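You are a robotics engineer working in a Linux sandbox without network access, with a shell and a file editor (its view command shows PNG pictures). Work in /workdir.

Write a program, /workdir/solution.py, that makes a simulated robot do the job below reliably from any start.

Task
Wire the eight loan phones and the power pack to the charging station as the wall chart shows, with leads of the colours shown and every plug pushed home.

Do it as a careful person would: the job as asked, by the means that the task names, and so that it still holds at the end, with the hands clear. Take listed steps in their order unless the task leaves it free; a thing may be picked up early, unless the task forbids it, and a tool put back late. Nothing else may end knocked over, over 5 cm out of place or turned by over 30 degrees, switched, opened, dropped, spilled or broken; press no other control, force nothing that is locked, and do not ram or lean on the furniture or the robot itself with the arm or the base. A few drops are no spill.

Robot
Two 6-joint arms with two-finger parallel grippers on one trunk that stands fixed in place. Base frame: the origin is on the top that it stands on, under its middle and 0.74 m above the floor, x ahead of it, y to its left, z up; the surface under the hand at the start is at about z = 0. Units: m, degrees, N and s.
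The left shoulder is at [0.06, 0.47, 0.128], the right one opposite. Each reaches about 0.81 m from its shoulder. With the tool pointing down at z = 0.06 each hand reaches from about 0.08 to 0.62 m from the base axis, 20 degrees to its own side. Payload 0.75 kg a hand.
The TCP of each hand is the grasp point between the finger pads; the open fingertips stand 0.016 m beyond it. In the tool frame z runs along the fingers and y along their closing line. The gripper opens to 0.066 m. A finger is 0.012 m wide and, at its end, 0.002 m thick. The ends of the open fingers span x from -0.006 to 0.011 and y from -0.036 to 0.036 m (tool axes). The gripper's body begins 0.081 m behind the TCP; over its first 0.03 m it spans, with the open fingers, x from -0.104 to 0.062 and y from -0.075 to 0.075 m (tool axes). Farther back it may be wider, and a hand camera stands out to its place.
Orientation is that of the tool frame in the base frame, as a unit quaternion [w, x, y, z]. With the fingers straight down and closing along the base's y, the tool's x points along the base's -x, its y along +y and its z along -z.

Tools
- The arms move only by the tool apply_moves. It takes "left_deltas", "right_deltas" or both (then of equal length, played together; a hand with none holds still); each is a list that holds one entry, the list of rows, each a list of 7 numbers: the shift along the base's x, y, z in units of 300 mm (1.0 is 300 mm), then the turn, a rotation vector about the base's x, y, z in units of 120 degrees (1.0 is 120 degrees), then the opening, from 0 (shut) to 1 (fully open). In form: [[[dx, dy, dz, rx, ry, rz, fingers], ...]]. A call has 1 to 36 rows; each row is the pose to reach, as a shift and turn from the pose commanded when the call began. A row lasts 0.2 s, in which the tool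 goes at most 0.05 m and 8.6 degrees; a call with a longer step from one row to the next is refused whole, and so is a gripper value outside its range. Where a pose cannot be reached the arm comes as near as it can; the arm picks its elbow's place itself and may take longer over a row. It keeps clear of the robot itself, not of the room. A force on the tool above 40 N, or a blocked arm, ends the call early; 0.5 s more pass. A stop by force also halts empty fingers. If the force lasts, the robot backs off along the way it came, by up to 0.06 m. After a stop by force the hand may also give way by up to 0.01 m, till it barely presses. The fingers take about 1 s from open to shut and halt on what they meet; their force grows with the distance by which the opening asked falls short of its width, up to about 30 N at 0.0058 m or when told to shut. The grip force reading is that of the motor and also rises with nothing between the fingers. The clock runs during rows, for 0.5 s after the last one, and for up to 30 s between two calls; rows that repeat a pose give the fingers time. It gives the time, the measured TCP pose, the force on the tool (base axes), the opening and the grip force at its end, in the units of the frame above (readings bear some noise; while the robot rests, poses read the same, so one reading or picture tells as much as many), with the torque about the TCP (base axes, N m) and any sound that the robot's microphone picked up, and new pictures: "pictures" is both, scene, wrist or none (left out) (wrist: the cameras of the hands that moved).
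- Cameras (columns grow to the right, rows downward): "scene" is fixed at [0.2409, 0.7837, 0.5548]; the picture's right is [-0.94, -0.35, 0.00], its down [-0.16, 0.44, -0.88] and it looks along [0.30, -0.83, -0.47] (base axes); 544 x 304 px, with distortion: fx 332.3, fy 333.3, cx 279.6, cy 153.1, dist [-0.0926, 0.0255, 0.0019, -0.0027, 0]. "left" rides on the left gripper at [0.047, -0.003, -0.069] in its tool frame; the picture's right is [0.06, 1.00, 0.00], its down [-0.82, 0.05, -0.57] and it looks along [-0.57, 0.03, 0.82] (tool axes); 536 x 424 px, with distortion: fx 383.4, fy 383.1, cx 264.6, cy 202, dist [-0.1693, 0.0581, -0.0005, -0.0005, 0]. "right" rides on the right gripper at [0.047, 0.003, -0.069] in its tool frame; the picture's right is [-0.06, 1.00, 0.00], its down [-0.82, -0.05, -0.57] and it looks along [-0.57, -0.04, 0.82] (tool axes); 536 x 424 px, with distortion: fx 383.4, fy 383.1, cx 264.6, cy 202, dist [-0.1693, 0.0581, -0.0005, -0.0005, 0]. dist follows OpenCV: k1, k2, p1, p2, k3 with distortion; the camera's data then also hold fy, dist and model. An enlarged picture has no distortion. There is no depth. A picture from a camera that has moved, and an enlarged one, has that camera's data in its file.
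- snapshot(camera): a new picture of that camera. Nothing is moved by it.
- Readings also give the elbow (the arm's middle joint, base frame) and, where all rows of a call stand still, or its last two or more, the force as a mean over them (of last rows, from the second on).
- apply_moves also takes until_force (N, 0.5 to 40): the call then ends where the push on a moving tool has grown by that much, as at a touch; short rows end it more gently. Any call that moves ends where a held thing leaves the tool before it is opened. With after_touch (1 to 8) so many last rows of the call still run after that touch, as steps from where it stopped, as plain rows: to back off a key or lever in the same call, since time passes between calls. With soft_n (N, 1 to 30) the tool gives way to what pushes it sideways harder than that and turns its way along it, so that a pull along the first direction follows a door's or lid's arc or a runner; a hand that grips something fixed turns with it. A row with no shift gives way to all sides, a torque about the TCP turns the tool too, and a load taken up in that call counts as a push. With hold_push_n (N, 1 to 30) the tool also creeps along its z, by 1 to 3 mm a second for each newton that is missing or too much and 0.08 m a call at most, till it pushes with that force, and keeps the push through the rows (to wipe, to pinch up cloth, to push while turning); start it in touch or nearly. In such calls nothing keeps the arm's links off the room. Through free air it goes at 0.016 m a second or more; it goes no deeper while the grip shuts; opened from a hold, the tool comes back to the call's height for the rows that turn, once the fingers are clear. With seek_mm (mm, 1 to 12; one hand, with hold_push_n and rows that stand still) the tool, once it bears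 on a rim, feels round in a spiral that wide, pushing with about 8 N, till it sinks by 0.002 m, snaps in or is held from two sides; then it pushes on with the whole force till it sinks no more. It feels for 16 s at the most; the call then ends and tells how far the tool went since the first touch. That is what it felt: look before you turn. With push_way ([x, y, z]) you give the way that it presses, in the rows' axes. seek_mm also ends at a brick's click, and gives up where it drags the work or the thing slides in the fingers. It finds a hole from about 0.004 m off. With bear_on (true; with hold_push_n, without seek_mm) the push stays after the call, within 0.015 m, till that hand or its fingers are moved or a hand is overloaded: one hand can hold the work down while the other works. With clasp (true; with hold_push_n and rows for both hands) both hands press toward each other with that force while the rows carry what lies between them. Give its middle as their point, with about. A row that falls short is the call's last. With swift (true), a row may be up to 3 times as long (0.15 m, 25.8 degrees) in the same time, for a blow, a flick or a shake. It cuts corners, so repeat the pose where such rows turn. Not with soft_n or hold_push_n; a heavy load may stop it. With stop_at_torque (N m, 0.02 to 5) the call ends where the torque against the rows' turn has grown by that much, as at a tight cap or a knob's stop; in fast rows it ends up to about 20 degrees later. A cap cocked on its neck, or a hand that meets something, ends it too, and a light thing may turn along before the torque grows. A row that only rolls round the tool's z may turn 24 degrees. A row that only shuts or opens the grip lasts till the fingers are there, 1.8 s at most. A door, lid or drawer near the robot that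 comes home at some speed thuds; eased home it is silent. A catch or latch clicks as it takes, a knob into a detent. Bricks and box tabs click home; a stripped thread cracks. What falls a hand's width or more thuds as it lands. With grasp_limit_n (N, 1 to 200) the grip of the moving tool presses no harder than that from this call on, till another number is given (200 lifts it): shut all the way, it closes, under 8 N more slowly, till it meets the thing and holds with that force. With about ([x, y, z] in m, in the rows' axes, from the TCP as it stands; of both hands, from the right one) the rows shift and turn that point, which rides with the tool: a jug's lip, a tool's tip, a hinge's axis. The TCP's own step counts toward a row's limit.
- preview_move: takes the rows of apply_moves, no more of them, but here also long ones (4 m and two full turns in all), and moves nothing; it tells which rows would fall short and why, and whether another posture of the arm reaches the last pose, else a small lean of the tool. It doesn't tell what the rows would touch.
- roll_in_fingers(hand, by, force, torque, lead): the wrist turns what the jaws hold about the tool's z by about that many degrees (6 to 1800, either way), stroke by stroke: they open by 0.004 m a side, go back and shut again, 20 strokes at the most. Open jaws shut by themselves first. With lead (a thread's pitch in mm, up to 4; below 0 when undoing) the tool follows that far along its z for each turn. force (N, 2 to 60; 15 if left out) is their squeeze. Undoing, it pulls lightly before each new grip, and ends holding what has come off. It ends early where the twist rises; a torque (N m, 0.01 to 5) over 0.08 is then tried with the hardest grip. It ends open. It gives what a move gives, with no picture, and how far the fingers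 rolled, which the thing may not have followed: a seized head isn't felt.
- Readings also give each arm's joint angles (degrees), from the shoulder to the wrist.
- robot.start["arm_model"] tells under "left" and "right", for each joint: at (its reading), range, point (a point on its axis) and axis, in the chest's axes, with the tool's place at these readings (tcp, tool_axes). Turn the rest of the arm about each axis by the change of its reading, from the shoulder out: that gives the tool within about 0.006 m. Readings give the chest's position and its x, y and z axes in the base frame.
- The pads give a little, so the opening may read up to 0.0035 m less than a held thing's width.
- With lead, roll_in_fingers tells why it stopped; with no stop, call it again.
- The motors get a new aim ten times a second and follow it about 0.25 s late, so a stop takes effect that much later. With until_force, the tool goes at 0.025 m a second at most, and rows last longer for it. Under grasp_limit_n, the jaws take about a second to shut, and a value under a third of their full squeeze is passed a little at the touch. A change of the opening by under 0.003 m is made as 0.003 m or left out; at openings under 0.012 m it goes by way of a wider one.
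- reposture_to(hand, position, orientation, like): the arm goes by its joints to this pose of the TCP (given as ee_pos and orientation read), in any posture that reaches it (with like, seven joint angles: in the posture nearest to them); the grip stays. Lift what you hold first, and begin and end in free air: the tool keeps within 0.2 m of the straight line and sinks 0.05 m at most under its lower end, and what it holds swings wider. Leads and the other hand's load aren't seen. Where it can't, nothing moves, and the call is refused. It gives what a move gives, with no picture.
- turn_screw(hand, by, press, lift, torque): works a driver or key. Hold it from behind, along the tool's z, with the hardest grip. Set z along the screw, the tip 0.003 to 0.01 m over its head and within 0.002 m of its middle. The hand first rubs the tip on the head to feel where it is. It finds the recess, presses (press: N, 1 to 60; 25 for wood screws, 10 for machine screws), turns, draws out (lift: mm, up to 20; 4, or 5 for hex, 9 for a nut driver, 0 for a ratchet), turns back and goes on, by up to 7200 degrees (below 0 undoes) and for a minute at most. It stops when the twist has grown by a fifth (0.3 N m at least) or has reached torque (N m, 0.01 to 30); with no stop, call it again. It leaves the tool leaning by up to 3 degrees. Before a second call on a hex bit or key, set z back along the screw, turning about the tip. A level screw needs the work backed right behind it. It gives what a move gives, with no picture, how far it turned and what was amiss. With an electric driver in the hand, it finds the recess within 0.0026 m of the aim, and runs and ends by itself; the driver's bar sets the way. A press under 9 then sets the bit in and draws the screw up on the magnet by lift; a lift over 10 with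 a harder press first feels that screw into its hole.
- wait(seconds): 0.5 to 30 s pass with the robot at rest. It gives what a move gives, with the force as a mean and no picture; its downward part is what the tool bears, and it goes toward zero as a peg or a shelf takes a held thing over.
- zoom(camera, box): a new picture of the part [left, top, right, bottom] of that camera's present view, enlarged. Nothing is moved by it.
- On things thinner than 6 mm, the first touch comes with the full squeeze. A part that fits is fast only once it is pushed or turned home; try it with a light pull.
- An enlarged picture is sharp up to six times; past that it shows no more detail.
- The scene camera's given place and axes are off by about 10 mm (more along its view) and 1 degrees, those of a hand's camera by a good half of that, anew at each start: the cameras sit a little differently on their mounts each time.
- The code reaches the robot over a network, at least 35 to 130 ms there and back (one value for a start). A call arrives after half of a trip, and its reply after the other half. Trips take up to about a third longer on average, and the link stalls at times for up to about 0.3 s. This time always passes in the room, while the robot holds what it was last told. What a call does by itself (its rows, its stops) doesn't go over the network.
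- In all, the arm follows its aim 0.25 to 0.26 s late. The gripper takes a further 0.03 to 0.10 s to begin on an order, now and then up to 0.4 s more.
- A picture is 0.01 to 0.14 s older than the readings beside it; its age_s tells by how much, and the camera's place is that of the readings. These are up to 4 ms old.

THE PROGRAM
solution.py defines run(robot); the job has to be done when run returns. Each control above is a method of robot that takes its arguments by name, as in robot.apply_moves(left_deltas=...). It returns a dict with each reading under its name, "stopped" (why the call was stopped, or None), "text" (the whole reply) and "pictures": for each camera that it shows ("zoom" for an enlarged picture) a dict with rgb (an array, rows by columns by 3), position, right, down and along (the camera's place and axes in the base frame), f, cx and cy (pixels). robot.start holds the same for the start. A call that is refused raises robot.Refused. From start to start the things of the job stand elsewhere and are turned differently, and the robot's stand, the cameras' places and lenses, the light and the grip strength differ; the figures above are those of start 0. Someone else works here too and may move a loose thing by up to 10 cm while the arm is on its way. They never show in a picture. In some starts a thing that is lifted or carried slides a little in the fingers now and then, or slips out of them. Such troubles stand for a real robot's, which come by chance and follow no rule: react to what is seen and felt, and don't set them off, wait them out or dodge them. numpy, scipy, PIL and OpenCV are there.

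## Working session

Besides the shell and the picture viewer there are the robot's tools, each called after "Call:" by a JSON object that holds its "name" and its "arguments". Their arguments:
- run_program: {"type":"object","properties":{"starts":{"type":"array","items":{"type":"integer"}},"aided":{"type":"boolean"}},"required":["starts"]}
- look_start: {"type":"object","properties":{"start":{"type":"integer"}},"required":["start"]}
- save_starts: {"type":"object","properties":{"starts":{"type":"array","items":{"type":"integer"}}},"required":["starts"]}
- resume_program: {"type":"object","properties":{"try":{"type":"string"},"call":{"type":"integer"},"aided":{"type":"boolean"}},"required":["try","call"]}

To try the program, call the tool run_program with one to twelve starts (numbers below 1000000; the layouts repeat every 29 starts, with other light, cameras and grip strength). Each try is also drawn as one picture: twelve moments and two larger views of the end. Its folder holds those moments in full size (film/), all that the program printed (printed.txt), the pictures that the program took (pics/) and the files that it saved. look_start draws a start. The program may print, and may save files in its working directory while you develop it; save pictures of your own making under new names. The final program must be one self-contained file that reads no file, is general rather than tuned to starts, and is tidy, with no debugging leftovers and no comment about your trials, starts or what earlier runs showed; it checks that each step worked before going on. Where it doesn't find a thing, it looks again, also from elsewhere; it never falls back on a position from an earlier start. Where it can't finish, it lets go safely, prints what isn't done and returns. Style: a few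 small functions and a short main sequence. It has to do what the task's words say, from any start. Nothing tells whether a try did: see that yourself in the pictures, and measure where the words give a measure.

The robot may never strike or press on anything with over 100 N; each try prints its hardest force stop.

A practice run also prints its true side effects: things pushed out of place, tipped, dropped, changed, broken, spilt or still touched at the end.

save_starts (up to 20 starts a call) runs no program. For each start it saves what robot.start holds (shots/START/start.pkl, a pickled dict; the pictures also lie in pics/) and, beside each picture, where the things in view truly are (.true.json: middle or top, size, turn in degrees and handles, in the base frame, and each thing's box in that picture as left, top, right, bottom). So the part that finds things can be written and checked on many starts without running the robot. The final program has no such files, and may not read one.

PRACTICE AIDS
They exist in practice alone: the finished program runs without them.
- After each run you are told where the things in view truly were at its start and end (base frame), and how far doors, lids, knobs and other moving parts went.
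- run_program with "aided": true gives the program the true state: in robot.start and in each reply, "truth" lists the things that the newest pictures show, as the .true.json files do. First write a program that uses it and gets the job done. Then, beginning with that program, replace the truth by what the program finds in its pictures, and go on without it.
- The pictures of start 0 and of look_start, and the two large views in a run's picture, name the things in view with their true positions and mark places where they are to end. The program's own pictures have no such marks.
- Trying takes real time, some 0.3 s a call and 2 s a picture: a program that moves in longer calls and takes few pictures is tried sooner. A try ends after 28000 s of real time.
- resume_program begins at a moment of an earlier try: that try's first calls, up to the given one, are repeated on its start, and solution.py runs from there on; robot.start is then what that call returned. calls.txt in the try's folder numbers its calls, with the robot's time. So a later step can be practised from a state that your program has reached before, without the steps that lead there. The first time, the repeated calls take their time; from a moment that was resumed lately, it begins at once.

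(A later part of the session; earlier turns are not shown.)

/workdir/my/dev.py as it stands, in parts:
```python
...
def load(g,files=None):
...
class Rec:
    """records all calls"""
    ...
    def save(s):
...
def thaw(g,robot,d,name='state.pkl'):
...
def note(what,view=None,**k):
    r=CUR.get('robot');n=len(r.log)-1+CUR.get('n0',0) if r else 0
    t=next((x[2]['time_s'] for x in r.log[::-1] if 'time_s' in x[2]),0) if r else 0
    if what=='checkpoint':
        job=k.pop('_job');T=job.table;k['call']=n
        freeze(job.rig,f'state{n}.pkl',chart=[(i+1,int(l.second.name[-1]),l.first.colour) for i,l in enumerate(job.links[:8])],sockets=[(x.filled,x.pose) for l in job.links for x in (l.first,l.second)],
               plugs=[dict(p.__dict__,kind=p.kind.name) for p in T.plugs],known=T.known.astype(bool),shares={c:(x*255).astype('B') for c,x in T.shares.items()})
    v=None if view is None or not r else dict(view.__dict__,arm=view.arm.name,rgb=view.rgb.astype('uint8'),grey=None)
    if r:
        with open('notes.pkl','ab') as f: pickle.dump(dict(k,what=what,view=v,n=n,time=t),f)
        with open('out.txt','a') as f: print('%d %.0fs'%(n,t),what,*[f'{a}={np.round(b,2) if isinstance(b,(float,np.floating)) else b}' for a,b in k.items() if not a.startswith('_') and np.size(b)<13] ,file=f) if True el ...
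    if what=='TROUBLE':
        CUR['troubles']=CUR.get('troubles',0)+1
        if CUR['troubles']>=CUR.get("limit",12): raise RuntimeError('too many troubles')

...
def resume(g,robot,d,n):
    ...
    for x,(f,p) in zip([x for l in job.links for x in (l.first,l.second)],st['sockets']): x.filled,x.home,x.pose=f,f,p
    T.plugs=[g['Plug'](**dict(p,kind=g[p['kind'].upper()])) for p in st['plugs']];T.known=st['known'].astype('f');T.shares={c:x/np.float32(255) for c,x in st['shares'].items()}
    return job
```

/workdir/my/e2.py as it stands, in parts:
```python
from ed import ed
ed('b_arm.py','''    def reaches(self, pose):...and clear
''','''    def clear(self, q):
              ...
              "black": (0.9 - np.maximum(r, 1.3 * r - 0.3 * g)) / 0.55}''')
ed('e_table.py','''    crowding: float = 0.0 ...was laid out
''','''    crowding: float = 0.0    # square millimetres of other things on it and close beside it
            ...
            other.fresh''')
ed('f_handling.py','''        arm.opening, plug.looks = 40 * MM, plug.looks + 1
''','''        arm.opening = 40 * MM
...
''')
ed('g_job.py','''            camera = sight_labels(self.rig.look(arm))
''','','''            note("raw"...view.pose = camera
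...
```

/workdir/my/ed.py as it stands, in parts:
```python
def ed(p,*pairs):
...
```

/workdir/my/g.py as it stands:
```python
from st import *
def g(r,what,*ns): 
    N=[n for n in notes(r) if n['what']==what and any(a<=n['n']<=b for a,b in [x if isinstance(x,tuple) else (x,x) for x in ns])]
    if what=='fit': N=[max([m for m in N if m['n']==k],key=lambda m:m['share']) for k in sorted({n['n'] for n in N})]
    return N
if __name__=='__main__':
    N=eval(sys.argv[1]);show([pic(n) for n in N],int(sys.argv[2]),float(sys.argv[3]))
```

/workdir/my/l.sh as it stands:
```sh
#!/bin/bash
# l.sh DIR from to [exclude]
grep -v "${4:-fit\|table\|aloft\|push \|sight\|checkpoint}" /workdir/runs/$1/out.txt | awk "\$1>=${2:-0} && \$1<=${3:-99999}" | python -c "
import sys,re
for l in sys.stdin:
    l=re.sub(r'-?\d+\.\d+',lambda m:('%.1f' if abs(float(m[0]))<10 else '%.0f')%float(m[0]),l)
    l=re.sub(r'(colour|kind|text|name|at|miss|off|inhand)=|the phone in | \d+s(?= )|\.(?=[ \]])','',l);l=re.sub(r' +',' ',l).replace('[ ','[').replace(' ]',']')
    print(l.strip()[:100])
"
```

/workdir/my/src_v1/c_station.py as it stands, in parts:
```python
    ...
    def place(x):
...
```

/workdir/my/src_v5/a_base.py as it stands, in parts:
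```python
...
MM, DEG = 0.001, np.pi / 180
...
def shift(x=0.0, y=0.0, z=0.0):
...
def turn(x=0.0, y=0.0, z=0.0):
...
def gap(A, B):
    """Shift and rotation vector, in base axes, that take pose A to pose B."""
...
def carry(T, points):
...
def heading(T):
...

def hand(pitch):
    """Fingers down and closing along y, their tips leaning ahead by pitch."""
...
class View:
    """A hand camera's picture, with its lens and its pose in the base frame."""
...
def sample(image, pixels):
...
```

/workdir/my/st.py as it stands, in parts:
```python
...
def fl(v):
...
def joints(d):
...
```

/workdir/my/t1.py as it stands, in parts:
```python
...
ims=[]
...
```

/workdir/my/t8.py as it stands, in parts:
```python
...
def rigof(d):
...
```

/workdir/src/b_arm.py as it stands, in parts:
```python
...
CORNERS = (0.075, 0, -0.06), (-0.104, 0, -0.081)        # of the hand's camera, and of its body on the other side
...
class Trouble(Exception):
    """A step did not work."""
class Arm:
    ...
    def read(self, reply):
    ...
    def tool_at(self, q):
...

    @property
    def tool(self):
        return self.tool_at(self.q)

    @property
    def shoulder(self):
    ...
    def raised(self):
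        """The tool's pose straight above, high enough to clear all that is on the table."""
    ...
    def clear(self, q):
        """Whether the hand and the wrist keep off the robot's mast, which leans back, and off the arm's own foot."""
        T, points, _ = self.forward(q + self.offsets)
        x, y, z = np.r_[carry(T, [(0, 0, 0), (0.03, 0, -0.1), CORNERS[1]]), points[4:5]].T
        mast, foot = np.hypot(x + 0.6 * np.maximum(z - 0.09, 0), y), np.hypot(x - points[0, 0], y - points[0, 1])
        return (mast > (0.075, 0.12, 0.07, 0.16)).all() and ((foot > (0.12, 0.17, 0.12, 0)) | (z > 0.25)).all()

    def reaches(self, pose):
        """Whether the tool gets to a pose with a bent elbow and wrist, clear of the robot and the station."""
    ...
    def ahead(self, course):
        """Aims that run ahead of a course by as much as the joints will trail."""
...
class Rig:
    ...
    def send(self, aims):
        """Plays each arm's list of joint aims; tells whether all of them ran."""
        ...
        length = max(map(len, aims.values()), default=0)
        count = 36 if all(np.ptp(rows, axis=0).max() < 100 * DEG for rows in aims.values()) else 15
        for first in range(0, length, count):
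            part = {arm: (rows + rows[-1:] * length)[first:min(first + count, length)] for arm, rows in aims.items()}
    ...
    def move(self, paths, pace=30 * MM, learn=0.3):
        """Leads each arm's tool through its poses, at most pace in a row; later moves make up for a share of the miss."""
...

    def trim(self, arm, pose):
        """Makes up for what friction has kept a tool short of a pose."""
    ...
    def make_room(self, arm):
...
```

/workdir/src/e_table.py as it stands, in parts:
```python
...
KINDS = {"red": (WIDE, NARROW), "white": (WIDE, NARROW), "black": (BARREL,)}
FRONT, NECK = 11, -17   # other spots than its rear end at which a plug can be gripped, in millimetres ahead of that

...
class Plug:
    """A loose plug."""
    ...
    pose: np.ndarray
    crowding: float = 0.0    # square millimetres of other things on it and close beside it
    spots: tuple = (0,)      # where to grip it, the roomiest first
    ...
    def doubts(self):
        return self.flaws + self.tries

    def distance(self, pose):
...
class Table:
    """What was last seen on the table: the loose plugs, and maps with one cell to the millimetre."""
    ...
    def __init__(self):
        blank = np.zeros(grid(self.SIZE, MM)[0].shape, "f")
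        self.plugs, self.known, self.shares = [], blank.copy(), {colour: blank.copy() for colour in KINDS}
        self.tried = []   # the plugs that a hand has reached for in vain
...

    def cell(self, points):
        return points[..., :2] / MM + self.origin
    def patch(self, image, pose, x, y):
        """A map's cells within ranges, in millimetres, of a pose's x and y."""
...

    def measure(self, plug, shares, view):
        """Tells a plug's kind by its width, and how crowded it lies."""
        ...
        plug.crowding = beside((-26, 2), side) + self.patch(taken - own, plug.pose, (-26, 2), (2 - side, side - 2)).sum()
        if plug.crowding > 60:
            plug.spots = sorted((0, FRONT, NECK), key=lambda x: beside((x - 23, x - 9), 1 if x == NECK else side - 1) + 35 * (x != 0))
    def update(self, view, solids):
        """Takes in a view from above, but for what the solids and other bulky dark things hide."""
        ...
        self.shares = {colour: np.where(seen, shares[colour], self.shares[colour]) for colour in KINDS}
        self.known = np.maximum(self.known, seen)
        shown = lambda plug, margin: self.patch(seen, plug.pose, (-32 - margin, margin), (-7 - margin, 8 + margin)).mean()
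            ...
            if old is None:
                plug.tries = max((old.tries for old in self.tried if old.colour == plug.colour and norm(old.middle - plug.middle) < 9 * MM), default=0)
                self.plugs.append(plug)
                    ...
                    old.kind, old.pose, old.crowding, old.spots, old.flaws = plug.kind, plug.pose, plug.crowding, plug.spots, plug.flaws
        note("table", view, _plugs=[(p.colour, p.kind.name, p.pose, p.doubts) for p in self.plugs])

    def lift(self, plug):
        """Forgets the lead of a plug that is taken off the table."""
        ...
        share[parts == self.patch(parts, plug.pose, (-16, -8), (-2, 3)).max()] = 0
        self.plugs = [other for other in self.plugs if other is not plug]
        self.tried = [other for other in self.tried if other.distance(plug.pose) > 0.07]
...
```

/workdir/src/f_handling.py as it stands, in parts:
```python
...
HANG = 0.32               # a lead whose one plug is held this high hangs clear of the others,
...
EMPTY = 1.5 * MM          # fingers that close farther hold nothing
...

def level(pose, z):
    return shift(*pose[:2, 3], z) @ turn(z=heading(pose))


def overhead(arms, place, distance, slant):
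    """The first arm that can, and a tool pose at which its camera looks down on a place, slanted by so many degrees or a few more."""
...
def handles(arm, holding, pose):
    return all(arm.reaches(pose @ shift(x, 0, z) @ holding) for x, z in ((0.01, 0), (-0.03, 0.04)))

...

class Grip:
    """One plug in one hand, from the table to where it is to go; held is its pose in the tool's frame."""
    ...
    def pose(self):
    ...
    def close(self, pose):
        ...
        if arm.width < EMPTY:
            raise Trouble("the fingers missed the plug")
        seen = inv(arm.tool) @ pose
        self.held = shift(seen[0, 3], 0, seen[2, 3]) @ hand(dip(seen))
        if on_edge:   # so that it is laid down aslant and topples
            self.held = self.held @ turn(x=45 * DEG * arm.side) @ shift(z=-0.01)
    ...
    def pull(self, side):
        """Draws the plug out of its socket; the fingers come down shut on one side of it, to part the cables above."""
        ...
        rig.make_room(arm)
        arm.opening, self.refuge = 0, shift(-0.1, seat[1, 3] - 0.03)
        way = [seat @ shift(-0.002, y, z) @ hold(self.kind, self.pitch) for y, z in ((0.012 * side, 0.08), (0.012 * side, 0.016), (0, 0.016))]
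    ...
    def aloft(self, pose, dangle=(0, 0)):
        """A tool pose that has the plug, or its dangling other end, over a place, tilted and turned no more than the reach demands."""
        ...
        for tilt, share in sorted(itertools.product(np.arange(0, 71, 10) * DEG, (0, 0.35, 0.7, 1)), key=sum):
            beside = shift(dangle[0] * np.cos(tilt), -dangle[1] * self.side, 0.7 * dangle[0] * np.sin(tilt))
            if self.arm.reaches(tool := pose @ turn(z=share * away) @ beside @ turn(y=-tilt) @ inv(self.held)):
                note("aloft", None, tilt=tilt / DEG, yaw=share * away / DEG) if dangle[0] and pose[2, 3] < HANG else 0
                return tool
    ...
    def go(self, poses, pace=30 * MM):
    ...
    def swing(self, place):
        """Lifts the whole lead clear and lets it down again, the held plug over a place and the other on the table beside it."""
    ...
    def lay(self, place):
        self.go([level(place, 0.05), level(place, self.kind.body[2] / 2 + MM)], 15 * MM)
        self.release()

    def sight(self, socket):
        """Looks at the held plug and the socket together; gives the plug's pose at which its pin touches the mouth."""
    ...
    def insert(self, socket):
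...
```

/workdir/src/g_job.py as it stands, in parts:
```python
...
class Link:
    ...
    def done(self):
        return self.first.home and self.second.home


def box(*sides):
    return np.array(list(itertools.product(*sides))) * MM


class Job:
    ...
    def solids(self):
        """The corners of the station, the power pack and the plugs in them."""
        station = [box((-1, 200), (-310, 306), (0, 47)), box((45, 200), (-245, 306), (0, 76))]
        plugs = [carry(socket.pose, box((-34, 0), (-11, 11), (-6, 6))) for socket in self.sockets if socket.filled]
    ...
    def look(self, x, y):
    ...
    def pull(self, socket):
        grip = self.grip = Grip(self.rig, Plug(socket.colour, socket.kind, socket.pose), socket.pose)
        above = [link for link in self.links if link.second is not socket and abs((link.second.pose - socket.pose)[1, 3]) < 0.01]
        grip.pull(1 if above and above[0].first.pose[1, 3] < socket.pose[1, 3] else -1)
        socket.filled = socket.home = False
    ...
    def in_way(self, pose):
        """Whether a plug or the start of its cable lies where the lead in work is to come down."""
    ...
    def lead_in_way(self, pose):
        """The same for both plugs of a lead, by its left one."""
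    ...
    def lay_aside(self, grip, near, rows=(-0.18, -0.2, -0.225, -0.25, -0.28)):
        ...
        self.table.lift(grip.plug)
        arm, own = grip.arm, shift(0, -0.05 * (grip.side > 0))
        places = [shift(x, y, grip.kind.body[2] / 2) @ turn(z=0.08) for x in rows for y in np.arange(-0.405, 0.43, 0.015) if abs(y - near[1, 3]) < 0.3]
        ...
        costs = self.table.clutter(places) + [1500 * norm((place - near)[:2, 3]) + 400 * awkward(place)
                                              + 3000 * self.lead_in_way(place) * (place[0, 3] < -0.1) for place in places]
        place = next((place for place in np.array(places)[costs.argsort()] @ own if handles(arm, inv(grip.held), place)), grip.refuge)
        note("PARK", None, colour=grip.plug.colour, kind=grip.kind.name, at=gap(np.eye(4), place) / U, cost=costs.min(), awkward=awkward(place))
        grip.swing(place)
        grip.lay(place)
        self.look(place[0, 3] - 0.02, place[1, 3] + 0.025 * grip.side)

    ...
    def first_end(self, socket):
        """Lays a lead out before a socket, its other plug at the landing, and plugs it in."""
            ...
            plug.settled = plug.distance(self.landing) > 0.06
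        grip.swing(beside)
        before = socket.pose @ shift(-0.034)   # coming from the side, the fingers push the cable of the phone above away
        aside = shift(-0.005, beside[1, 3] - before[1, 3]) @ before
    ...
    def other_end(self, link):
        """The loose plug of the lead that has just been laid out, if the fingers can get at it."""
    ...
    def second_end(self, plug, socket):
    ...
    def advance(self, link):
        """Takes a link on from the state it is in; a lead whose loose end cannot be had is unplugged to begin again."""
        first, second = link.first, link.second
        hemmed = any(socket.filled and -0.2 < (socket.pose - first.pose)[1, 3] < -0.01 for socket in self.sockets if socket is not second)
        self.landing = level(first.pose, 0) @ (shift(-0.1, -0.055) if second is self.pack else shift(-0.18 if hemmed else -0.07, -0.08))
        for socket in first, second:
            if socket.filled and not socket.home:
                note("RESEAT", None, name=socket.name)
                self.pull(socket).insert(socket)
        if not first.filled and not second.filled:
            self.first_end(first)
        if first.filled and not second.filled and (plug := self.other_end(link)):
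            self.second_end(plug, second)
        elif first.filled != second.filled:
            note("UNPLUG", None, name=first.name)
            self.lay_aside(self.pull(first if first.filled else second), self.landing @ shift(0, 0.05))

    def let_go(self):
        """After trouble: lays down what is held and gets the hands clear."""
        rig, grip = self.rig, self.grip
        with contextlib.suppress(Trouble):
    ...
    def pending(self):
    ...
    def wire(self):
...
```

```bash
cd /workdir/my; cat > t16.py <<'E'
from t8 import *
R=pickle.load(open('/workdir/runs/043_start22/prev.pkl','rb'))
a=rigof('037_start22').right;a.offsets=np.zeros(6)
R=[r for r in R if 'every row' in r[2] or 'no clear posture' in r[2]]
y=np.array(['every row' in r[2] for r in R]);T=np.array([r[0] for r in R])
c=np.array([a.clear(r[1]) for r in R]);print('now: false ok',(c&~y).sum(),'false block',(~c&y).sum(),'of',y.sum(),(~y).sum())
def dist(p,h):
    P=T[:,:3,:3]@np.array(p)+T[:,:3,3]-(0.06,-0.47,0);P[:,2]=np.maximum(P[:,2]-h,0);return norm(P,axis=1)
from scipy.optimize import differential_evolution
def margin(x):
    h,r0,r1,r2,r3,w,z,cx,cz=x
    return np.min([dist((0,0,0),h)-r0,dist((0,w,z),h)-r1,dist((0,-w,z),h)-r1,dist((cx,0,cz),h)-r2,dist((-.104,0,-.081),h)-r3],0)
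def cost(x):
    m=margin(x);return (1/(1+np.exp(np.clip(m[y]/.002,-30,30)))).sum()+4*(1/(1+np.exp(np.clip(-m[~y]/.002,-30,30)))).sum()
r=differential_evolution(cost,[(0,.25),(0.02,.15),(0.02,.2),(0.02,.2),(0.02,.15),(0,.1),(-.15,-.05),(0,.1),(-.15,-.03)],seed=0,maxiter=150,tol=1e-3)
m=margin(r.x);print(np.round(r.x*1000),'false ok',((m>0)&~y).sum(),'false block',((m<0)&y).sum(),np.sort(m[~y])[-8:]*1000)
for i in np.argsort(-m*~y)[:6]: print(np.round(T[i,:3,3]*1000),np.round(R[i][1]/DEG),R[i][2][70:125])
E
python t16.py
```

```text
now: false ok 19 false block 209 of 1035 354
[ 26. 136. 154. 111. 131.  40. -50.  75. -93.] false ok 3 false block 28 [-4.83 -3.08 -2.83 -2.35 -1.58  1.03  1.17 10.23]
[ -10. -373.  110.] [140. -27. 142.  -8.  86. 161.] t's body; short by 0.017 m and 2.0 degrees; no clear po
[ 149. -343.   50.] [ 40. -16. 147.  13.  66.  31.] t's body; short by 0.007 m and 1.0 degrees; no clear po
[  70. -314.   50.] [ 93. -23. 150.  -6.  60. 144.] t's body; short by 0.015 m and 3.0 degrees; no clear po
[  40. -227.   50.] [ 97.  -9. 136.  -4.  54. 127.] 
[ 191. -421.  200.] [ -4. -33. 129.  17. 101.  47.] 
[  88. -292.  110.] [ 48. -37. 151.  32.  67.  82.] 
```

```bash
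cd /workdir/my; rm -rf src_v6; cp -r ../src src_v6; python - <<'E'
from ed import ed
ed('b_arm.py',
'''        x, y, z = np.r_[carry(T, [(0, 0, 0), (0.03, 0, -0.1)...| (z > 0.25)).all()''',
'''        x, y, z = np.r_[carry(T, [(0, 0, 0), (0.03, 0, -0.1), CORNERS[1]]), points[4:5]].T
        mast = np.hypot(x + 0.6 * np.maximum(z - 0.09, 0), y)
        parts = carry(T, [(0, 0, 0), (0, -0.04, -0.05), (0, 0.04, -0.05), (0.075, 0, -0.093), CORNERS[1]])
        foot = norm(parts - (*points[0, :2], 0.026), axis=1)
        return (mast > (0.075, 0.12, 0.07, 0.16)).all() and (foot > (0.141, 0.159, 0.159, 0.116, 0.136)).all()''',
'''        count = 36 if all(np.ptp(rows, axis=0).max() < 100 * DEG for rows in aims.values()) else 15
''','''        turns = [norm(gap(arm.tool, arm.tool_at(aim))[3:]) for arm, rows in aims.items() for aim in rows]
        count = 36 if max(turns, default=0) < 80 * DEG else 15   # a call's rows must stay within half a turn
''',
'''    def trim(''','''    def glide(self, arm, poses):
        """Leads a tool through poses so evenly that a hanging lead, which swings once in five rows, stays calm."""
        course = arm.course(poses, 25 * MM)
        for part in np.array_split(course, len(course) // 26 + 1):
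            part = np.pad([arm.q, *part], ((3, 4), (0, 0)), "edge")
            part = ndimage.convolve1d(part, np.bartlett(11) / 5, axis=0, mode="nearest")
            if not self.send({arm: arm.ahead(list(part))}):
                raise Trouble("a move was cut short")

    def trim(''')
ed('e_table.py',
'''    crowding: float = 0.0 ''','''    cable: tuple = ()        # poses along its cable, as far as that shows
    tangled: bool = True     # the cable may lie on or under another
    crowding: float = 0.0 ''',
'''        return self.flaws + self.tries
''','''        return self.flaws + self.tries + (len(self.cable) < 8)

    @property
    def side(self):
        """To which side of this plug the cable curls: 1 is left, -1 right."""
        turned = sum(heading(inv(a) @ b) for a, b in itertools.pairwise(self.cable))
        if abs(turned) > 2 and (self.kind is BARREL or not self.tangled):
            return 1 if turned < 0 else -1
        return 1 if self.kind is NARROW else -1
''',
'''    def measure(''','''    def trace(self, colour, pose):
        """Poses, a step apart, along the cable that leaves a plug, as far as it shows."""
        image, yaws = self.shares[colour] + np.minimum(self.taken, 1), np.linspace(-0.7, 0.7, 15)
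        rays = np.array([carry(turn(z=yaw), list(itertools.product(range(2, 15), (-1, 0, 1), [0]))) for yaw in yaws]) * MM
        cable = [level(pose, 0) @ turn(z=np.pi) @ shift(0.03)]
        while len(cable) * STEP < LEAD - 0.06:
            scores = sample(image, self.cell(carry(cable[-1], rays))).mean(1) - 0.4 * abs(yaws)
            if scores.max() < 0.4:
                break
            cable.append(cable[-1] @ turn(z=yaws[scores.argmax()]) @ shift(STEP))
        return cable

    def touched(self, pose, reach):
        """Whether something lies beside a cable at a pose on it, within so many millimetres."""
        return max(self.patch(self.taken, pose, (-2, 3), (5.5 * way, reach * way, way)).sum() for way in (1, -1)) > 5

    def measure(''',
'''        if plug.crowding > 60:''','''        if plug.crowding > 60 or beside((-29, -15), side + 1) > 15:''',
'''                plug.tries = max(''','''                plug.tries = max(''',
'''        note("table"''','''        for plug in self.plugs:
            plug.cable = self.trace(plug.colour, plug.pose)
            plug.tangled = len(plug.cable) < 45 or any(self.touched(pose, 8) for pose in plug.cable[2:54])
        note("table"''',
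'''    def cell(''','''    @property
    def taken(self):
        return sum(self.shares.values())

    def cell(''',
'''taken = sum(self.shares.values()) + 1 - self.known...for pose in poses])''','''taken = self.taken + 1 - self.known
        behind = taken - 0.985 * (1 - self.known)
        return np.array([10 * self.patch(taken, pose, (-35, 15), (-22, 23)).sum() + 6 * self.patch(taken, pose, (-50, 5), (-78, -22)).sum()
                         + 3 * self.patch(behind, pose, (-190, -35), (-45, 25)).sum() for pose in poses])''',
'''FRONT, NECK =''','''LEAD, STEP = 0.36, 5 * MM   # a lead's length, and the steps in which its cable is traced
FRONT, NECK =''',
'''_plugs=[(p.colour, p.kind.name, p.pose, p.doubts) for p in self.plugs]''','''_plugs=[(p.colour, p.kind.name, p.pose, p.doubts) for p in self.plugs], _cables=[(p.cable, p.tangled, p.side) for p in self.plugs]''')
ed('f_handling.py','''def level(pose, z):
    return shift(*pose[:2, 3], z) @ turn(z=heading(pose))


''','')
ed('a_base.py','''def hand(pitch):''','''def level(pose, z):
    return shift(*pose[:2, 3], z) @ turn(z=heading(pose))


def hand(pitch):''')
# taken as a stored map
ed('e_table.py','''    @property
    def taken(self):
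        return sum(self.shares.values())

''','',
'''self.plugs, self.known, self.shares = [], blank.copy(), {''','''self.plugs, self.known, self.taken, self.shares = [], blank, blank, {''',
'''        self.known = np.maximum(self.known, seen)''','''        self.known, self.taken = np.maximum(self.known, seen), sum(self.shares.values())''',
'''        self.plugs = [other for other in self.plugs if other is not plug]''','''        self.plugs, self.taken = [other for other in self.plugs if other is not plug], sum(self.shares.values())''')
E
cat > t17.py <<'E'
from t1 import *
D=pickle.load(open('initial.pkl','rb'));tot=0
def draw(T):
    im=np.dstack([60+195*(T.shares['red']+T.shares['white']),60+195*T.shares['white'],60+195*(T.shares['white']+T.shares['black'])]).clip(0,255)*(.5+.5*T.known[...,None]);im=np.ascontiguousarray(im.astype('B'))
    for p in T.plugs:
        if p.kind is NARROW: continue
        c=T.cell(np.array([p.pose]+list(p.cable))[:,:3,3]).round().astype('i');cv2.polylines(im,[c],False,(0,0,0) if p.tangled else (0,200,0),2)
        cv2.circle(im,c[0],5,(0,255,0) if p.side<0 else (255,0,255),-1)
    return np.ascontiguousarray(im[120:980,110:450].transpose(1,0,2)[::-1,::-1])
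if __name__=='__main__':
  for s,V in D.items():
    T=Table();t=time.time()
    for v in V:
        o=View.__new__(View);o.__dict__.update(v);T.update(fl(o),solids)
    P=sorted(T.plugs,key=lambda p:-p.pose[1,3])
    print(s,' '.join(p.colour[0]+('*' if p.tangled else '')+('L' if p.side>0 else '')+('' if len(p.cable)>=45 else str(len(p.cable))) for p in P if p.kind is not NARROW),'| spots',sum(len(p.spots)>1 for p in P),'flippedN',sum(p.side<0 for p in P if p.kind is NARROW))
    if s in eval(sys.argv[1]): ims.append(draw(T))
  cv2.imwrite('m.png',np.vstack([np.hstack(ims[i:i+2]) for i in range(0,len(ims),2)])[...,::-1])
E
python lint.py; python t17.py "(8,9,14,26)"
```

```text
attrs? {'random': 154, 'as_matrix': 264, 'Refused': 347, 'as_rotvec': 41, 'start': 342}
unused ['LABEL', 'SOCKET', 'VOLTS', 'glide']
0 r* w* r* r w w r b bL | spots 3 flippedN 0
1 w r* w r r* w w* r* b bL b*5 | spots 2 flippedN 0
2 w r w r r* w* w* r b bL | spots 1 flippedN 0
3 w r w r r* w w* r* b*26 b*21 b*25 | spots 0 flippedN 1
4 w* r* w r* r* w* w* r* b* b*L | spots 0 flippedN 0
7 w r w* r* r w w r b* b*L | spots 3 flippedN 0
8 w r* w* r* r* w* w* r* b* b*L | spots 5 flippedN 0
9 w* r* w r r* w* w r* b* b*L | spots 3 flippedN 0
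10 w r w r r w w r* b bL | spots 1 flippedN 0
11 w r* w* r r* w w* r* b* b*L | spots 2 flippedN 0
12 w r* w* r r w w r b bL | spots 0 flippedN 0
13 w r w* r* r* w* w* r* b b*1 bL | spots 2 flippedN 0
14 w r* w* r r w w r* r* b* b*L | spots 3 flippedN 0
15 w* r* w r r w w r b bL | spots 0 flippedN 0
17 w r w* r r w w r b bL | spots 2 flippedN 0
18 w* r* w* r r w* w* r* b bL | spots 1 flippedN 0
19 r* w w r* r* w w* r b bL | spots 1 flippedN 0
21 w r w r r w w* r b bL | spots 0 flippedN 0
22 w r w* r* r w w* r b bL | spots 1 flippedN 0
23 w r w r r w w* r* b* b*L | spots 1 flippedN 0
24 w r w r r w w r* b* b*L | spots 1 flippedN 0
25 w r w r r* w* w* r b bL | spots 2 flippedN 0
26 w r w*12 r* r w* w* r* b* b*L | spots 2 flippedN 0
27 w r* w* r r w w* r* b*28 b* b* b*L | spots 4 flippedN 0
28 w r w r r w w r* b bL | spots 1 flippedN 0
```

View /workdir/my/m.png

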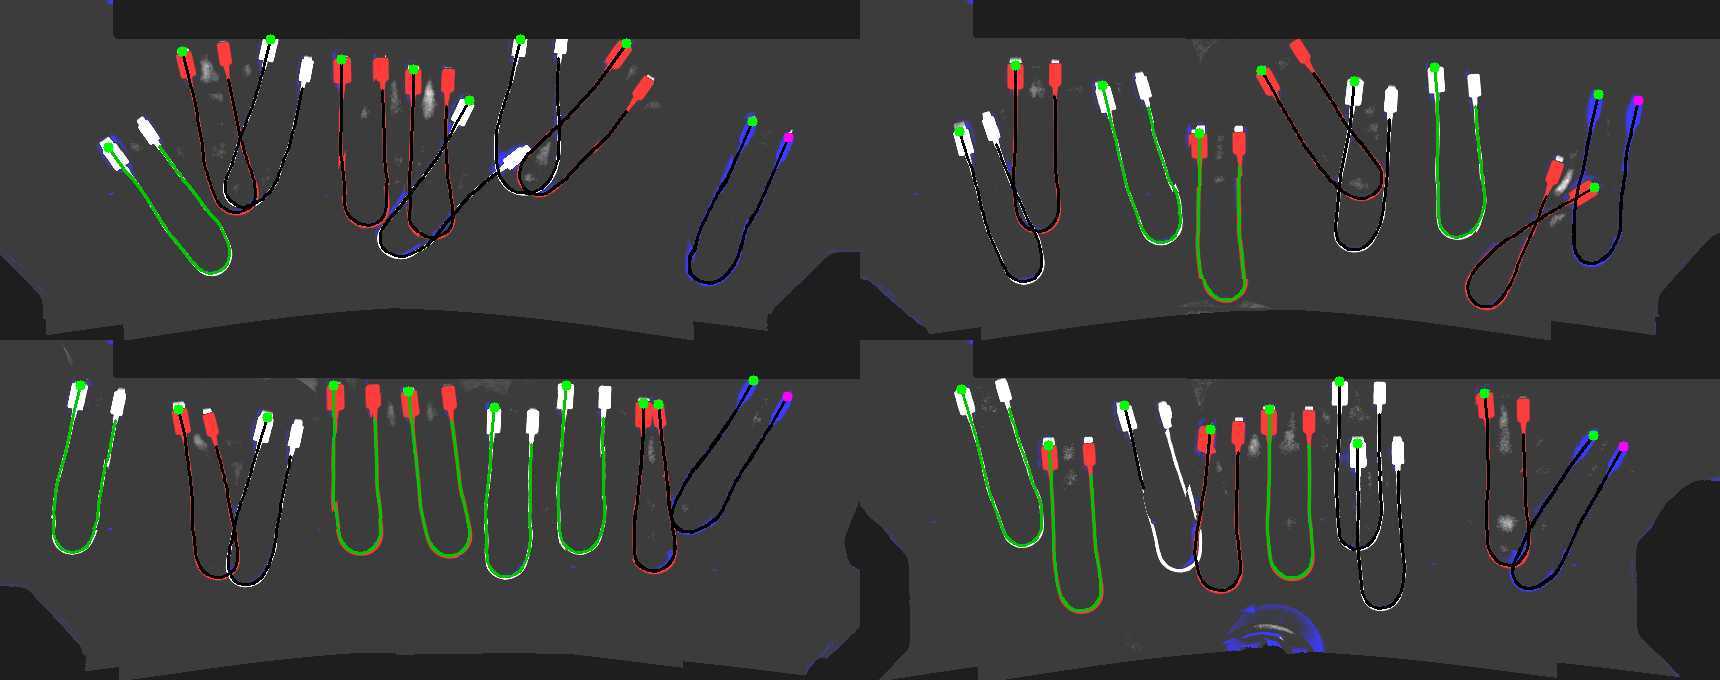

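```bash
cd /workdir/my; python - <<'E'
from ed import ed
ed('f_handling.py',
'''HANG = 0.32 ...and beside it
''','''HANG = 0.355              # a lead whose one plug is held this high hangs clear of the table,
DANGLE = (0.065, 0.015)   # with its other plug so far behind it and beside it
SHED = 0.47               # at this height another lead that has caught on it slides off
''',
'''for x, z in ((0.01, 0), (-0.03, 0.04)))''','''for x, z in ((0.01, 0), (-0.005, 0), (-0.03, 0.04)))''',
'''    @property
    def side(self):...else -1

''','',
'''-dangle[1] * self.side,''','''-dangle[1] * self.plug.side,''',
'''if dangle[0] and pose[2, 3] < HANG else 0''','''if dangle[0] and pose[2, 3] != HANG else 0''',
'''            raise Trouble("the fingers missed the plug")
''','''            raise Trouble("the fingers missed the plug")
        if arm.width > kind.body[1] + 1.5 * MM:
            raise Trouble("the fingers caught more than the plug")
''',
'''    def swing(self, place):...for z in (0.18, 0.06)]}, 25 * MM)
''','''    def swing(self, place, landing):
        """Lifts the whole lead clear and lets it down again, the held plug over a place and the other at a landing."""
        rig, arm = self.rig, self.arm
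        hanging = lambda pose, z, x=-1: self.aloft(shift(max(x - pose[0, 3], 0)) @ level(pose, z), DANGLE)
        start = level(self.pose, 0) @ shift(-0.11 if self.plug.tangled else -0.03, 0.03 * self.plug.side)
        lane = max(min(start[0, 3], landing[0, 3]), arm.base[0, 3] + 0.13)   # behind the wired leads, ahead of the mast
        self.go([shift(z=0.03) @ self.pose], 12 * MM)
        rig.glide(arm, [self.aloft(level(self.pose, 0.18)), hanging(start, HANG, lane - 0.08)] + [hanging(start, SHED, lane - 0.08)] * self.plug.tangled)
        note("top", None, tangled=self.plug.tangled, side=self.plug.side, _grip=self)
        rig.glide(arm, [hanging(start, HANG, lane), hanging(shift(-1) @ landing, HANG, lane), hanging(landing, HANG)])
        self.refuge = place
        rig.glide(arm, 6 * [hanging(landing, HANG)] + [hanging(landing, HANG - 0.075)] + [self.aloft(level(place, z)) for z in (0.18, 0.06)])
''',
'''class Grip:''','''def tow(rig, way):
    """Grips a cable at the first pose of a way, leads it through the others and lets go."""
    way = [pose @ hand(0) @ shift(*-FINGERTIP * (0.3, 0, 1)) for pose in way]
    arm = min(rig.arms, key=lambda arm: (not all(map(arm.reaches, way)), norm(way[0][:3, 3] - arm.shoulder)))
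    rig.make_room(arm)
    arm.opening = 16 * MM
    rig.move({arm: [arm.raised(), shift(z=0.09) @ way[0], shift(z=0.02) @ way[0]]}, 40 * MM)
    rig.move({arm: 2 * way[:1]}, 4.5 * MM, 0)
    rig.grip(arm, 0)
    if not EMPTY < arm.width < 5 * MM:
        raise Trouble("the fingers missed the cable")
    rig.move({arm: way[1:]}, 15 * MM)
    rig.grip(arm, 16 * MM)


class Grip:''')
ed('g_job.py',
'''        return self.first.home and self.second.home
''','''        return self.first.home and self.second.home

    def covers(self, pose):
        """Whether the loop of this lead, if it is wired, may reach a place."""
        return self.done and sum(norm((socket.pose @ shift(-0.025) - pose)[:3, 3]) for socket in (self.first, self.second)) < LEAD - 0.085
''',
'''box((-1, 200), (-310, 306), (0, 47)), box((45, 200), (-245, 306), (0, 76))''','''box((-1, 200), (-310, 316), (0, 47)), box((45, 200), (-245, 316), (0, 76))''',
'''        grip = self.grip = Grip(self.rig, Plug(socket.colour, socket.kind, socket.pose), socket.pose)
''','''        grip = self.grip = Grip(self.rig, Plug(socket.colour, socket.kind, socket.pose), socket.pose)
        self.rig.heard.add("pop")   # whatever comes of this, the sockets are to be looked at again
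''',
'''    def in_way(self, pose):...self.in_way(pose @ shift(0, -0.045))
''','''    def in_way(self, poses):
        """Whether any of the poses is where the lead in work is to come down."""
        x, y = (np.array(poses) - self.landing)[:, :2, 3].T
        return ((x > -0.075) & (y > -0.065) & (y < 0.16)).any()
''',
'''shift(0, -0.05 * (grip.side > 0))''','''shift(0, -0.05 * (grip.plug.side > 0))''',
'''self.lead_in_way(place)''','''self.in_way([place, place @ shift(0, -0.05)])''',
'''        grip.swing(place)
''','''        grip.swing(place, place @ shift(0, 0.05 * grip.plug.side))
''',
'''0.025 * grip.side)''','''0.025 * grip.plug.side)''',
'''        chosen = min(plugs, key=...- 200 * plug.pose[1, 3]), not others
''','''        in_way = [plug for plug in self.table.plugs if self.in_way([plug.pose, *plug.cable])]
        chosen = min(plugs, key=lambda plug: plug.doubts + plug.tries + 1.3 * (plug.kind is not socket.kind) + 0.3 * plug.side
                     + plug.crowding / 400 - 3 * plug.pose[1, 3] - 0.9 * (plug in in_way))
        others = [plug for plug in in_way if plug not in (chosen, self.table.mate(chosen)) and plug.flaws + (plug.side > 0) < 2 and plug.doubts < 3]
        return min(others, default=chosen, key=lambda plug: plug.crowding + 100 * plug.doubts + 50 * plug.side - 200 * plug.pose[1, 3]), not others
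''',
'''        grip.swing(beside)
''','''        grip.swing(beside, self.landing @ shift(0, -0.07 * (grip.plug.side > 0)))
''',
'''    def other_end(self, link):...        return None
''','''    def other_end(self, seated, kind):
        """The loose plug of the lead that hangs from a socket, if it lies free near the landing."""
        for aside in 0, -0.06, 0.07:
            self.look(self.landing[0, 3] - 0.04, self.landing[1, 3] + aside)
            plugs = [plug for plug in self.table.plugs if plug.colour == seated.colour and (plug.kind is kind or not plug.checked)
                     and not plug.settled and plug.doubts < 3 and plug.distance(self.landing) < 0.085 and self.free(plug.cable[0])
                     and norm((plug.pose @ shift(-0.017) - seated.pose @ shift(-0.017))[:2, 3]) > 0.037]
            if plugs:
                plug = min(plugs, key=lambda plug: plug.distance(self.landing) + 0.06 * plug.doubts + 0.06 * (plug.kind is not kind))
                plug.kind = kind
                return plug
        return None

    def free(self, pose):
        return not any(link.covers(pose) for link in self.links)

    def fetch(self, seated):
        """Tows the loose end of the lead that hangs from a socket to the landing, by its cable; tells whether it could."""
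        cable, root = self.table.trace(seated.colour, seated.pose), seated.pose @ shift(-0.03)
        for step, pose in reversed(list(enumerate(cable))):
            rest = LEAD - 0.03 - step * STEP
            way = [level(pose, MM), level(pose, 0.03) @ shift(-0.015), shift(-0.05, 0, 0.9 * rest) @ self.landing @ turn(z=-0.5),
                   self.landing @ turn(z=-0.5) @ shift(-rest, 0, 0.006)]
            if (0.045 < rest < 0.15 and pose[0, 3] < -0.05 and self.free(pose) and not self.table.touched(pose, 12)
                    and all(norm((place - root)[:3, 3]) < step * STEP - 0.015 for place in way)):
                note("TOW", None, rest=rest, at=gap(np.eye(4), pose) / U)
                tow(self.rig, way)
                return True
        return False
''',
'''        """Takes a link on from...self.landing @ shift(0, 0.05))
''','''        """Takes a link on from the state it is in; a lead whose loose end cannot be had is unplugged to begin again."""
        first, second = link.first, link.second
        hemmed = any(socket.filled and -0.2 < (socket.pose - first.pose)[1, 3] < -0.01 for socket in self.sockets if socket is not second)
        self.landing = level(first.pose, 0) @ (shift(-0.1, -0.055) if second is self.pack else shift(-0.18 if hemmed else -0.07, -0.08))
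        for socket in first, second:
            if socket.filled and not socket.home:
                note("RESEAT", None, name=socket.name)
                self.pull(socket).insert(socket)
        if not first.filled and not second.filled:
            self.first_end(first)
        if first.filled != second.filled:
            seated, empty = (first, second) if first.filled else (second, first)
            if plug := self.other_end(seated, empty.kind):
                self.second_end(plug, empty)
            elif link.tries % 5 == 0 or not self.fetch(seated):
                note("UNPLUG", None, name=first.name)
                grip = self.pull(seated)
                grip.set_down()
''',
'''                high = max(grip.pose...grip.lay(grip.refuge)
''','''                grip.set_down()
''',
'''                grip = self.pull(seated)
                grip.set_down()
''','''                self.pull(seated).set_down()
''')
ed('f_handling.py','''    def sight(''','''    def set_down(self):
        """Lays the plug down at its refuge, without lifting the lead."""
        high = max(self.pose[2, 3] + 0.015, 0.05)
        self.go([level(self.pose, high) @ shift(-0.015), level(self.refuge, min(high, 0.12))])
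        self.lay(self.refuge)

    def sight(''','shift(-0.1, seat[1, 3] - 0.03)','shift(-0.06, seat[1, 3] - 0.04)',
'''        self.go([level(place, 0.05), level(place, self.kind.body[2] / 2 + MM)], 15 * MM)''','''        self.go([level(place, 0.05), level(place, self.kind.body[2] / 2 + 2 * MM)], 12 * MM)''')
ed('e_table.py','''    def lift(''','''    def mate(self, plug):
        """The plug that is most likely at the other end of a plug's lead."""
        end = plug.cable[-1] if len(plug.cable) > 50 else plug.cable[0] @ shift(0, -0.04 * plug.side)
        others = [other for other in self.plugs if other.colour == plug.colour and other is not plug]
        return min(others, default=None, key=lambda other: norm((other.cable[0] - end)[:2, 3]))

    def lift(''')
ed('/workdir/my/dev.py',"""for c,x in st['shares'].items()}
    return job""","""for c,x in st['shares'].items()}
    T.taken=sum(T.shares.values())
    for p in T.plugs: p.cable=T.trace(p.colour,p.pose)
    return job""",
"""    if what=='checkpoint':""","""    if what=='top':
        grip=k.pop('_grip');k['z']=round(grip.pose[2,3]*1000)
    if what=='checkpoint':""")
E
python lint.py; cat st.py | sed -n 1,60p | grep -n "_plugs" 
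```

```text
attrs? {'random': 154, 'as_matrix': 264, 'Refused': 347, 'as_rotvec': 41, 'start': 342}
unused ['LABEL', 'SOCKET', 'VOLTS']
57:    for c,k,T,cr in n.get('_plugs',()):
```

```bash
cd /workdir/my; cat >> dev.py <<'E'

def resume_at(g,robot,d,n):
    c=max(x for x in [int(f[5:-4]) for f in os.listdir('/workdir/runs/'+d) if f.startswith('state')] if x<=n)
    rig,st=thaw(g,robot,d,f'state{c}.pkl');rig.n0=CUR['n0']=n;job=g['Job'](rig,st['chart'],st['sockets'][-1][1])
    for x,(f,p) in zip([x for l in job.links for x in (l.first,l.second)],st['sockets']): x.filled,x.home,x.pose=f,f,p
    for l in open(f'/workdir/runs/{d}/out.txt'):
        if 'SEATED' in l and c<=int(l.split()[0])<=n:
            for x in job.sockets:
                if l.strip().endswith('name='+x.name): x.filled=x.home=True
    f=open(f'/workdir/runs/{d}/joints.pkl','rb')
    for a in rig.arms: a.read(robot.start)
    while True:
        try: j=pickle.load(f)
        except EOFError: break
        if j['n']>n: break
        a=getattr(rig,j['arm']);a.aim=j['aims'][-1] if j['ok'] else j['q']+j['strain']
    for a in rig.arms: a.opening=min(a.width,.066)
    return job
E
cat > mk.sh <<'E'
#!/bin/bash
# mk.sh DIR call [nlinks] [extra python line]
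cat > /workdir/solution.py <<F
import sys;sys.path.insert(0,'/workdir/my')
from dev import *;load(globals())
def run(robot):
    robot=Rec(robot)
    try:
        job=resume_at(globals(),robot,'$1',$2)
        for l in job.pending()[${3:-9}:]: l.tries=99
        Job.inspect=lambda s:s.rig.heard.discard('pop')
        ${4:-pass}
        job.wire()
    except Exception: traceback.print_exc(file=sys.stdout,limit=-3)
    robot.save()
F
E
sed -n 212,215p ../runs/037_start25/calls.txt; bash mk.sh 037_start25 214 2
```

```text
212 389.0 s apply_moves
213 390.4 s apply_moves
214 391.7 s apply_moves
215 393.0 s apply_moves
```

Call:
{"name": "resume_program", "arguments": {"try": "037_start25", "call": 214}}

```text
start 25: the program ran to its end; ended at 597 s after 96 calls; force stops 0; side effects: none; picture: runs/044_start25/film.png
truly, at the start (base frame, m): white lead middle [0.261, 0.277, 0.002]; wide plug middle [0.356, 0.286, 0.004], turned -97.0 degrees; narrow plug middle [0.35, 0.246, 0.004], turned -97.0 degrees; red lead middle [0.306, 0.189, 0.002]; wide plug middle [0.401, 0.191, 0.004], turned -101.0 degrees; narrow plug middle [0.393, 0.152, 0.004], turned -101.0 degrees; white lead middle [0.304, 0.079, 0.002]; wide plug middle [0.393, 0.114, 0.004], turned -81.0 degrees; narrow plug middle [0.399, 0.075, 0.004], turned -81.0 degrees; red lead middle [0.287, 0.007, 0.002]; wide plug middle [0.381, 0.024, 0.004], turned -92.0 degrees; narrow plug middle [0.379, -0.016, 0.004], turned -92.0 degrees; red lead middle [0.262, -0.058, 0.003]; wide plug middle [0.358, -0.052, 0.004], turned -94.0 degrees; narrow plug middle [0.351, -0.068, 0.004], turned -83.0 degrees; white lead middle [0.263, -0.11, 0.003]
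truly, at the end (base frame, m): white lead middle [0.379, 0.162, 0.022]; wide plug middle [0.43, 0.213, 0.028], turned -88.0 degrees; narrow plug middle [0.482, 0.147, 0.067], turned -88.0 degrees; red lead middle [0.381, -0.049, 0.027]; wide plug middle [0.435, 0.009, 0.028], turned -88.0 degrees; narrow plug middle [0.488, -0.057, 0.067], turned -88.0 degrees; white lead middle [0.384, 0.09, 0.022]; wide plug middle [0.432, 0.146, 0.028], turned -88.0 degrees; narrow plug middle [0.484, 0.079, 0.067], turned -88.0 degrees; red lead middle [0.385, 0.16, 0.039]; wide plug middle [0.434, 0.078, 0.028], turned -89.0 degrees; narrow plug middle [0.48, 0.215, 0.067], turned -88.0 degrees; red lead middle [0.129, -0.221, 0.003]; wide plug middle [0.207, -0.166, 0.004], turned -67.0 degrees; narrow plug middle [0.224, -0.21, 0.004], turned -73.0 degrees; white lead middle [0.164, -0.079, 0.003]
real 456 cpu 21
```

```bash
cd /workdir/my; cat > x.sh <<'E'
#!/bin/bash
bash /workdir/my/l.sh $1 ${2:-0} ${3:-9999} "fit\|table\|push \|sight\|checkpoint\|first\|down\|peck\|check\|pull\|snap\|grasp\|chart\|pack${4:+\|$4}" | sed 's/pitch=//; s/arm=//; s/crowding=/c/; s/tangled=//; s/awkward=/a/' | tr '\n' ';'; echo
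E
bash x.sh 044_start25; python g.py "g('044_start25','table',(228,999))[:10]" 5 .5
```

```text
238 TOW rest=0.1 [-104 104 0 0 0 26];246 landed [-6.0 -12 3.6 0 0 -30] c0.1;248 lies [-76 44 3.0 0.3 0.7 -32] 22 left c0.1;255 SEATED bay 1;263 lies [-78 -75 4.3 0.5 1.2 -55] 22 right c5.2;265 PARK white wide [-180 0 4.4 0 0 4.6] cost=539 a0;266 aloft tilt=50 yaw=36;267 top False side=-1 z=361;268 aloft tilt=0.0 yaw=0.0;279 lies [-249 138 3.7 0.4 6.1 -8.9] 22 left c20;282 aloft tilt=50 yaw=-0.0;284 top True side=-1 z=505;285 aloft tilt=60 yaw=-0.0;291 SEATED port 4;297 landed [23 -17 3.6 0 0 -24] c0.1;299 lies [-46 -29 3.2 0.2 0.8 -22] 22 right c0.1;306 SEATED bay 5;
```

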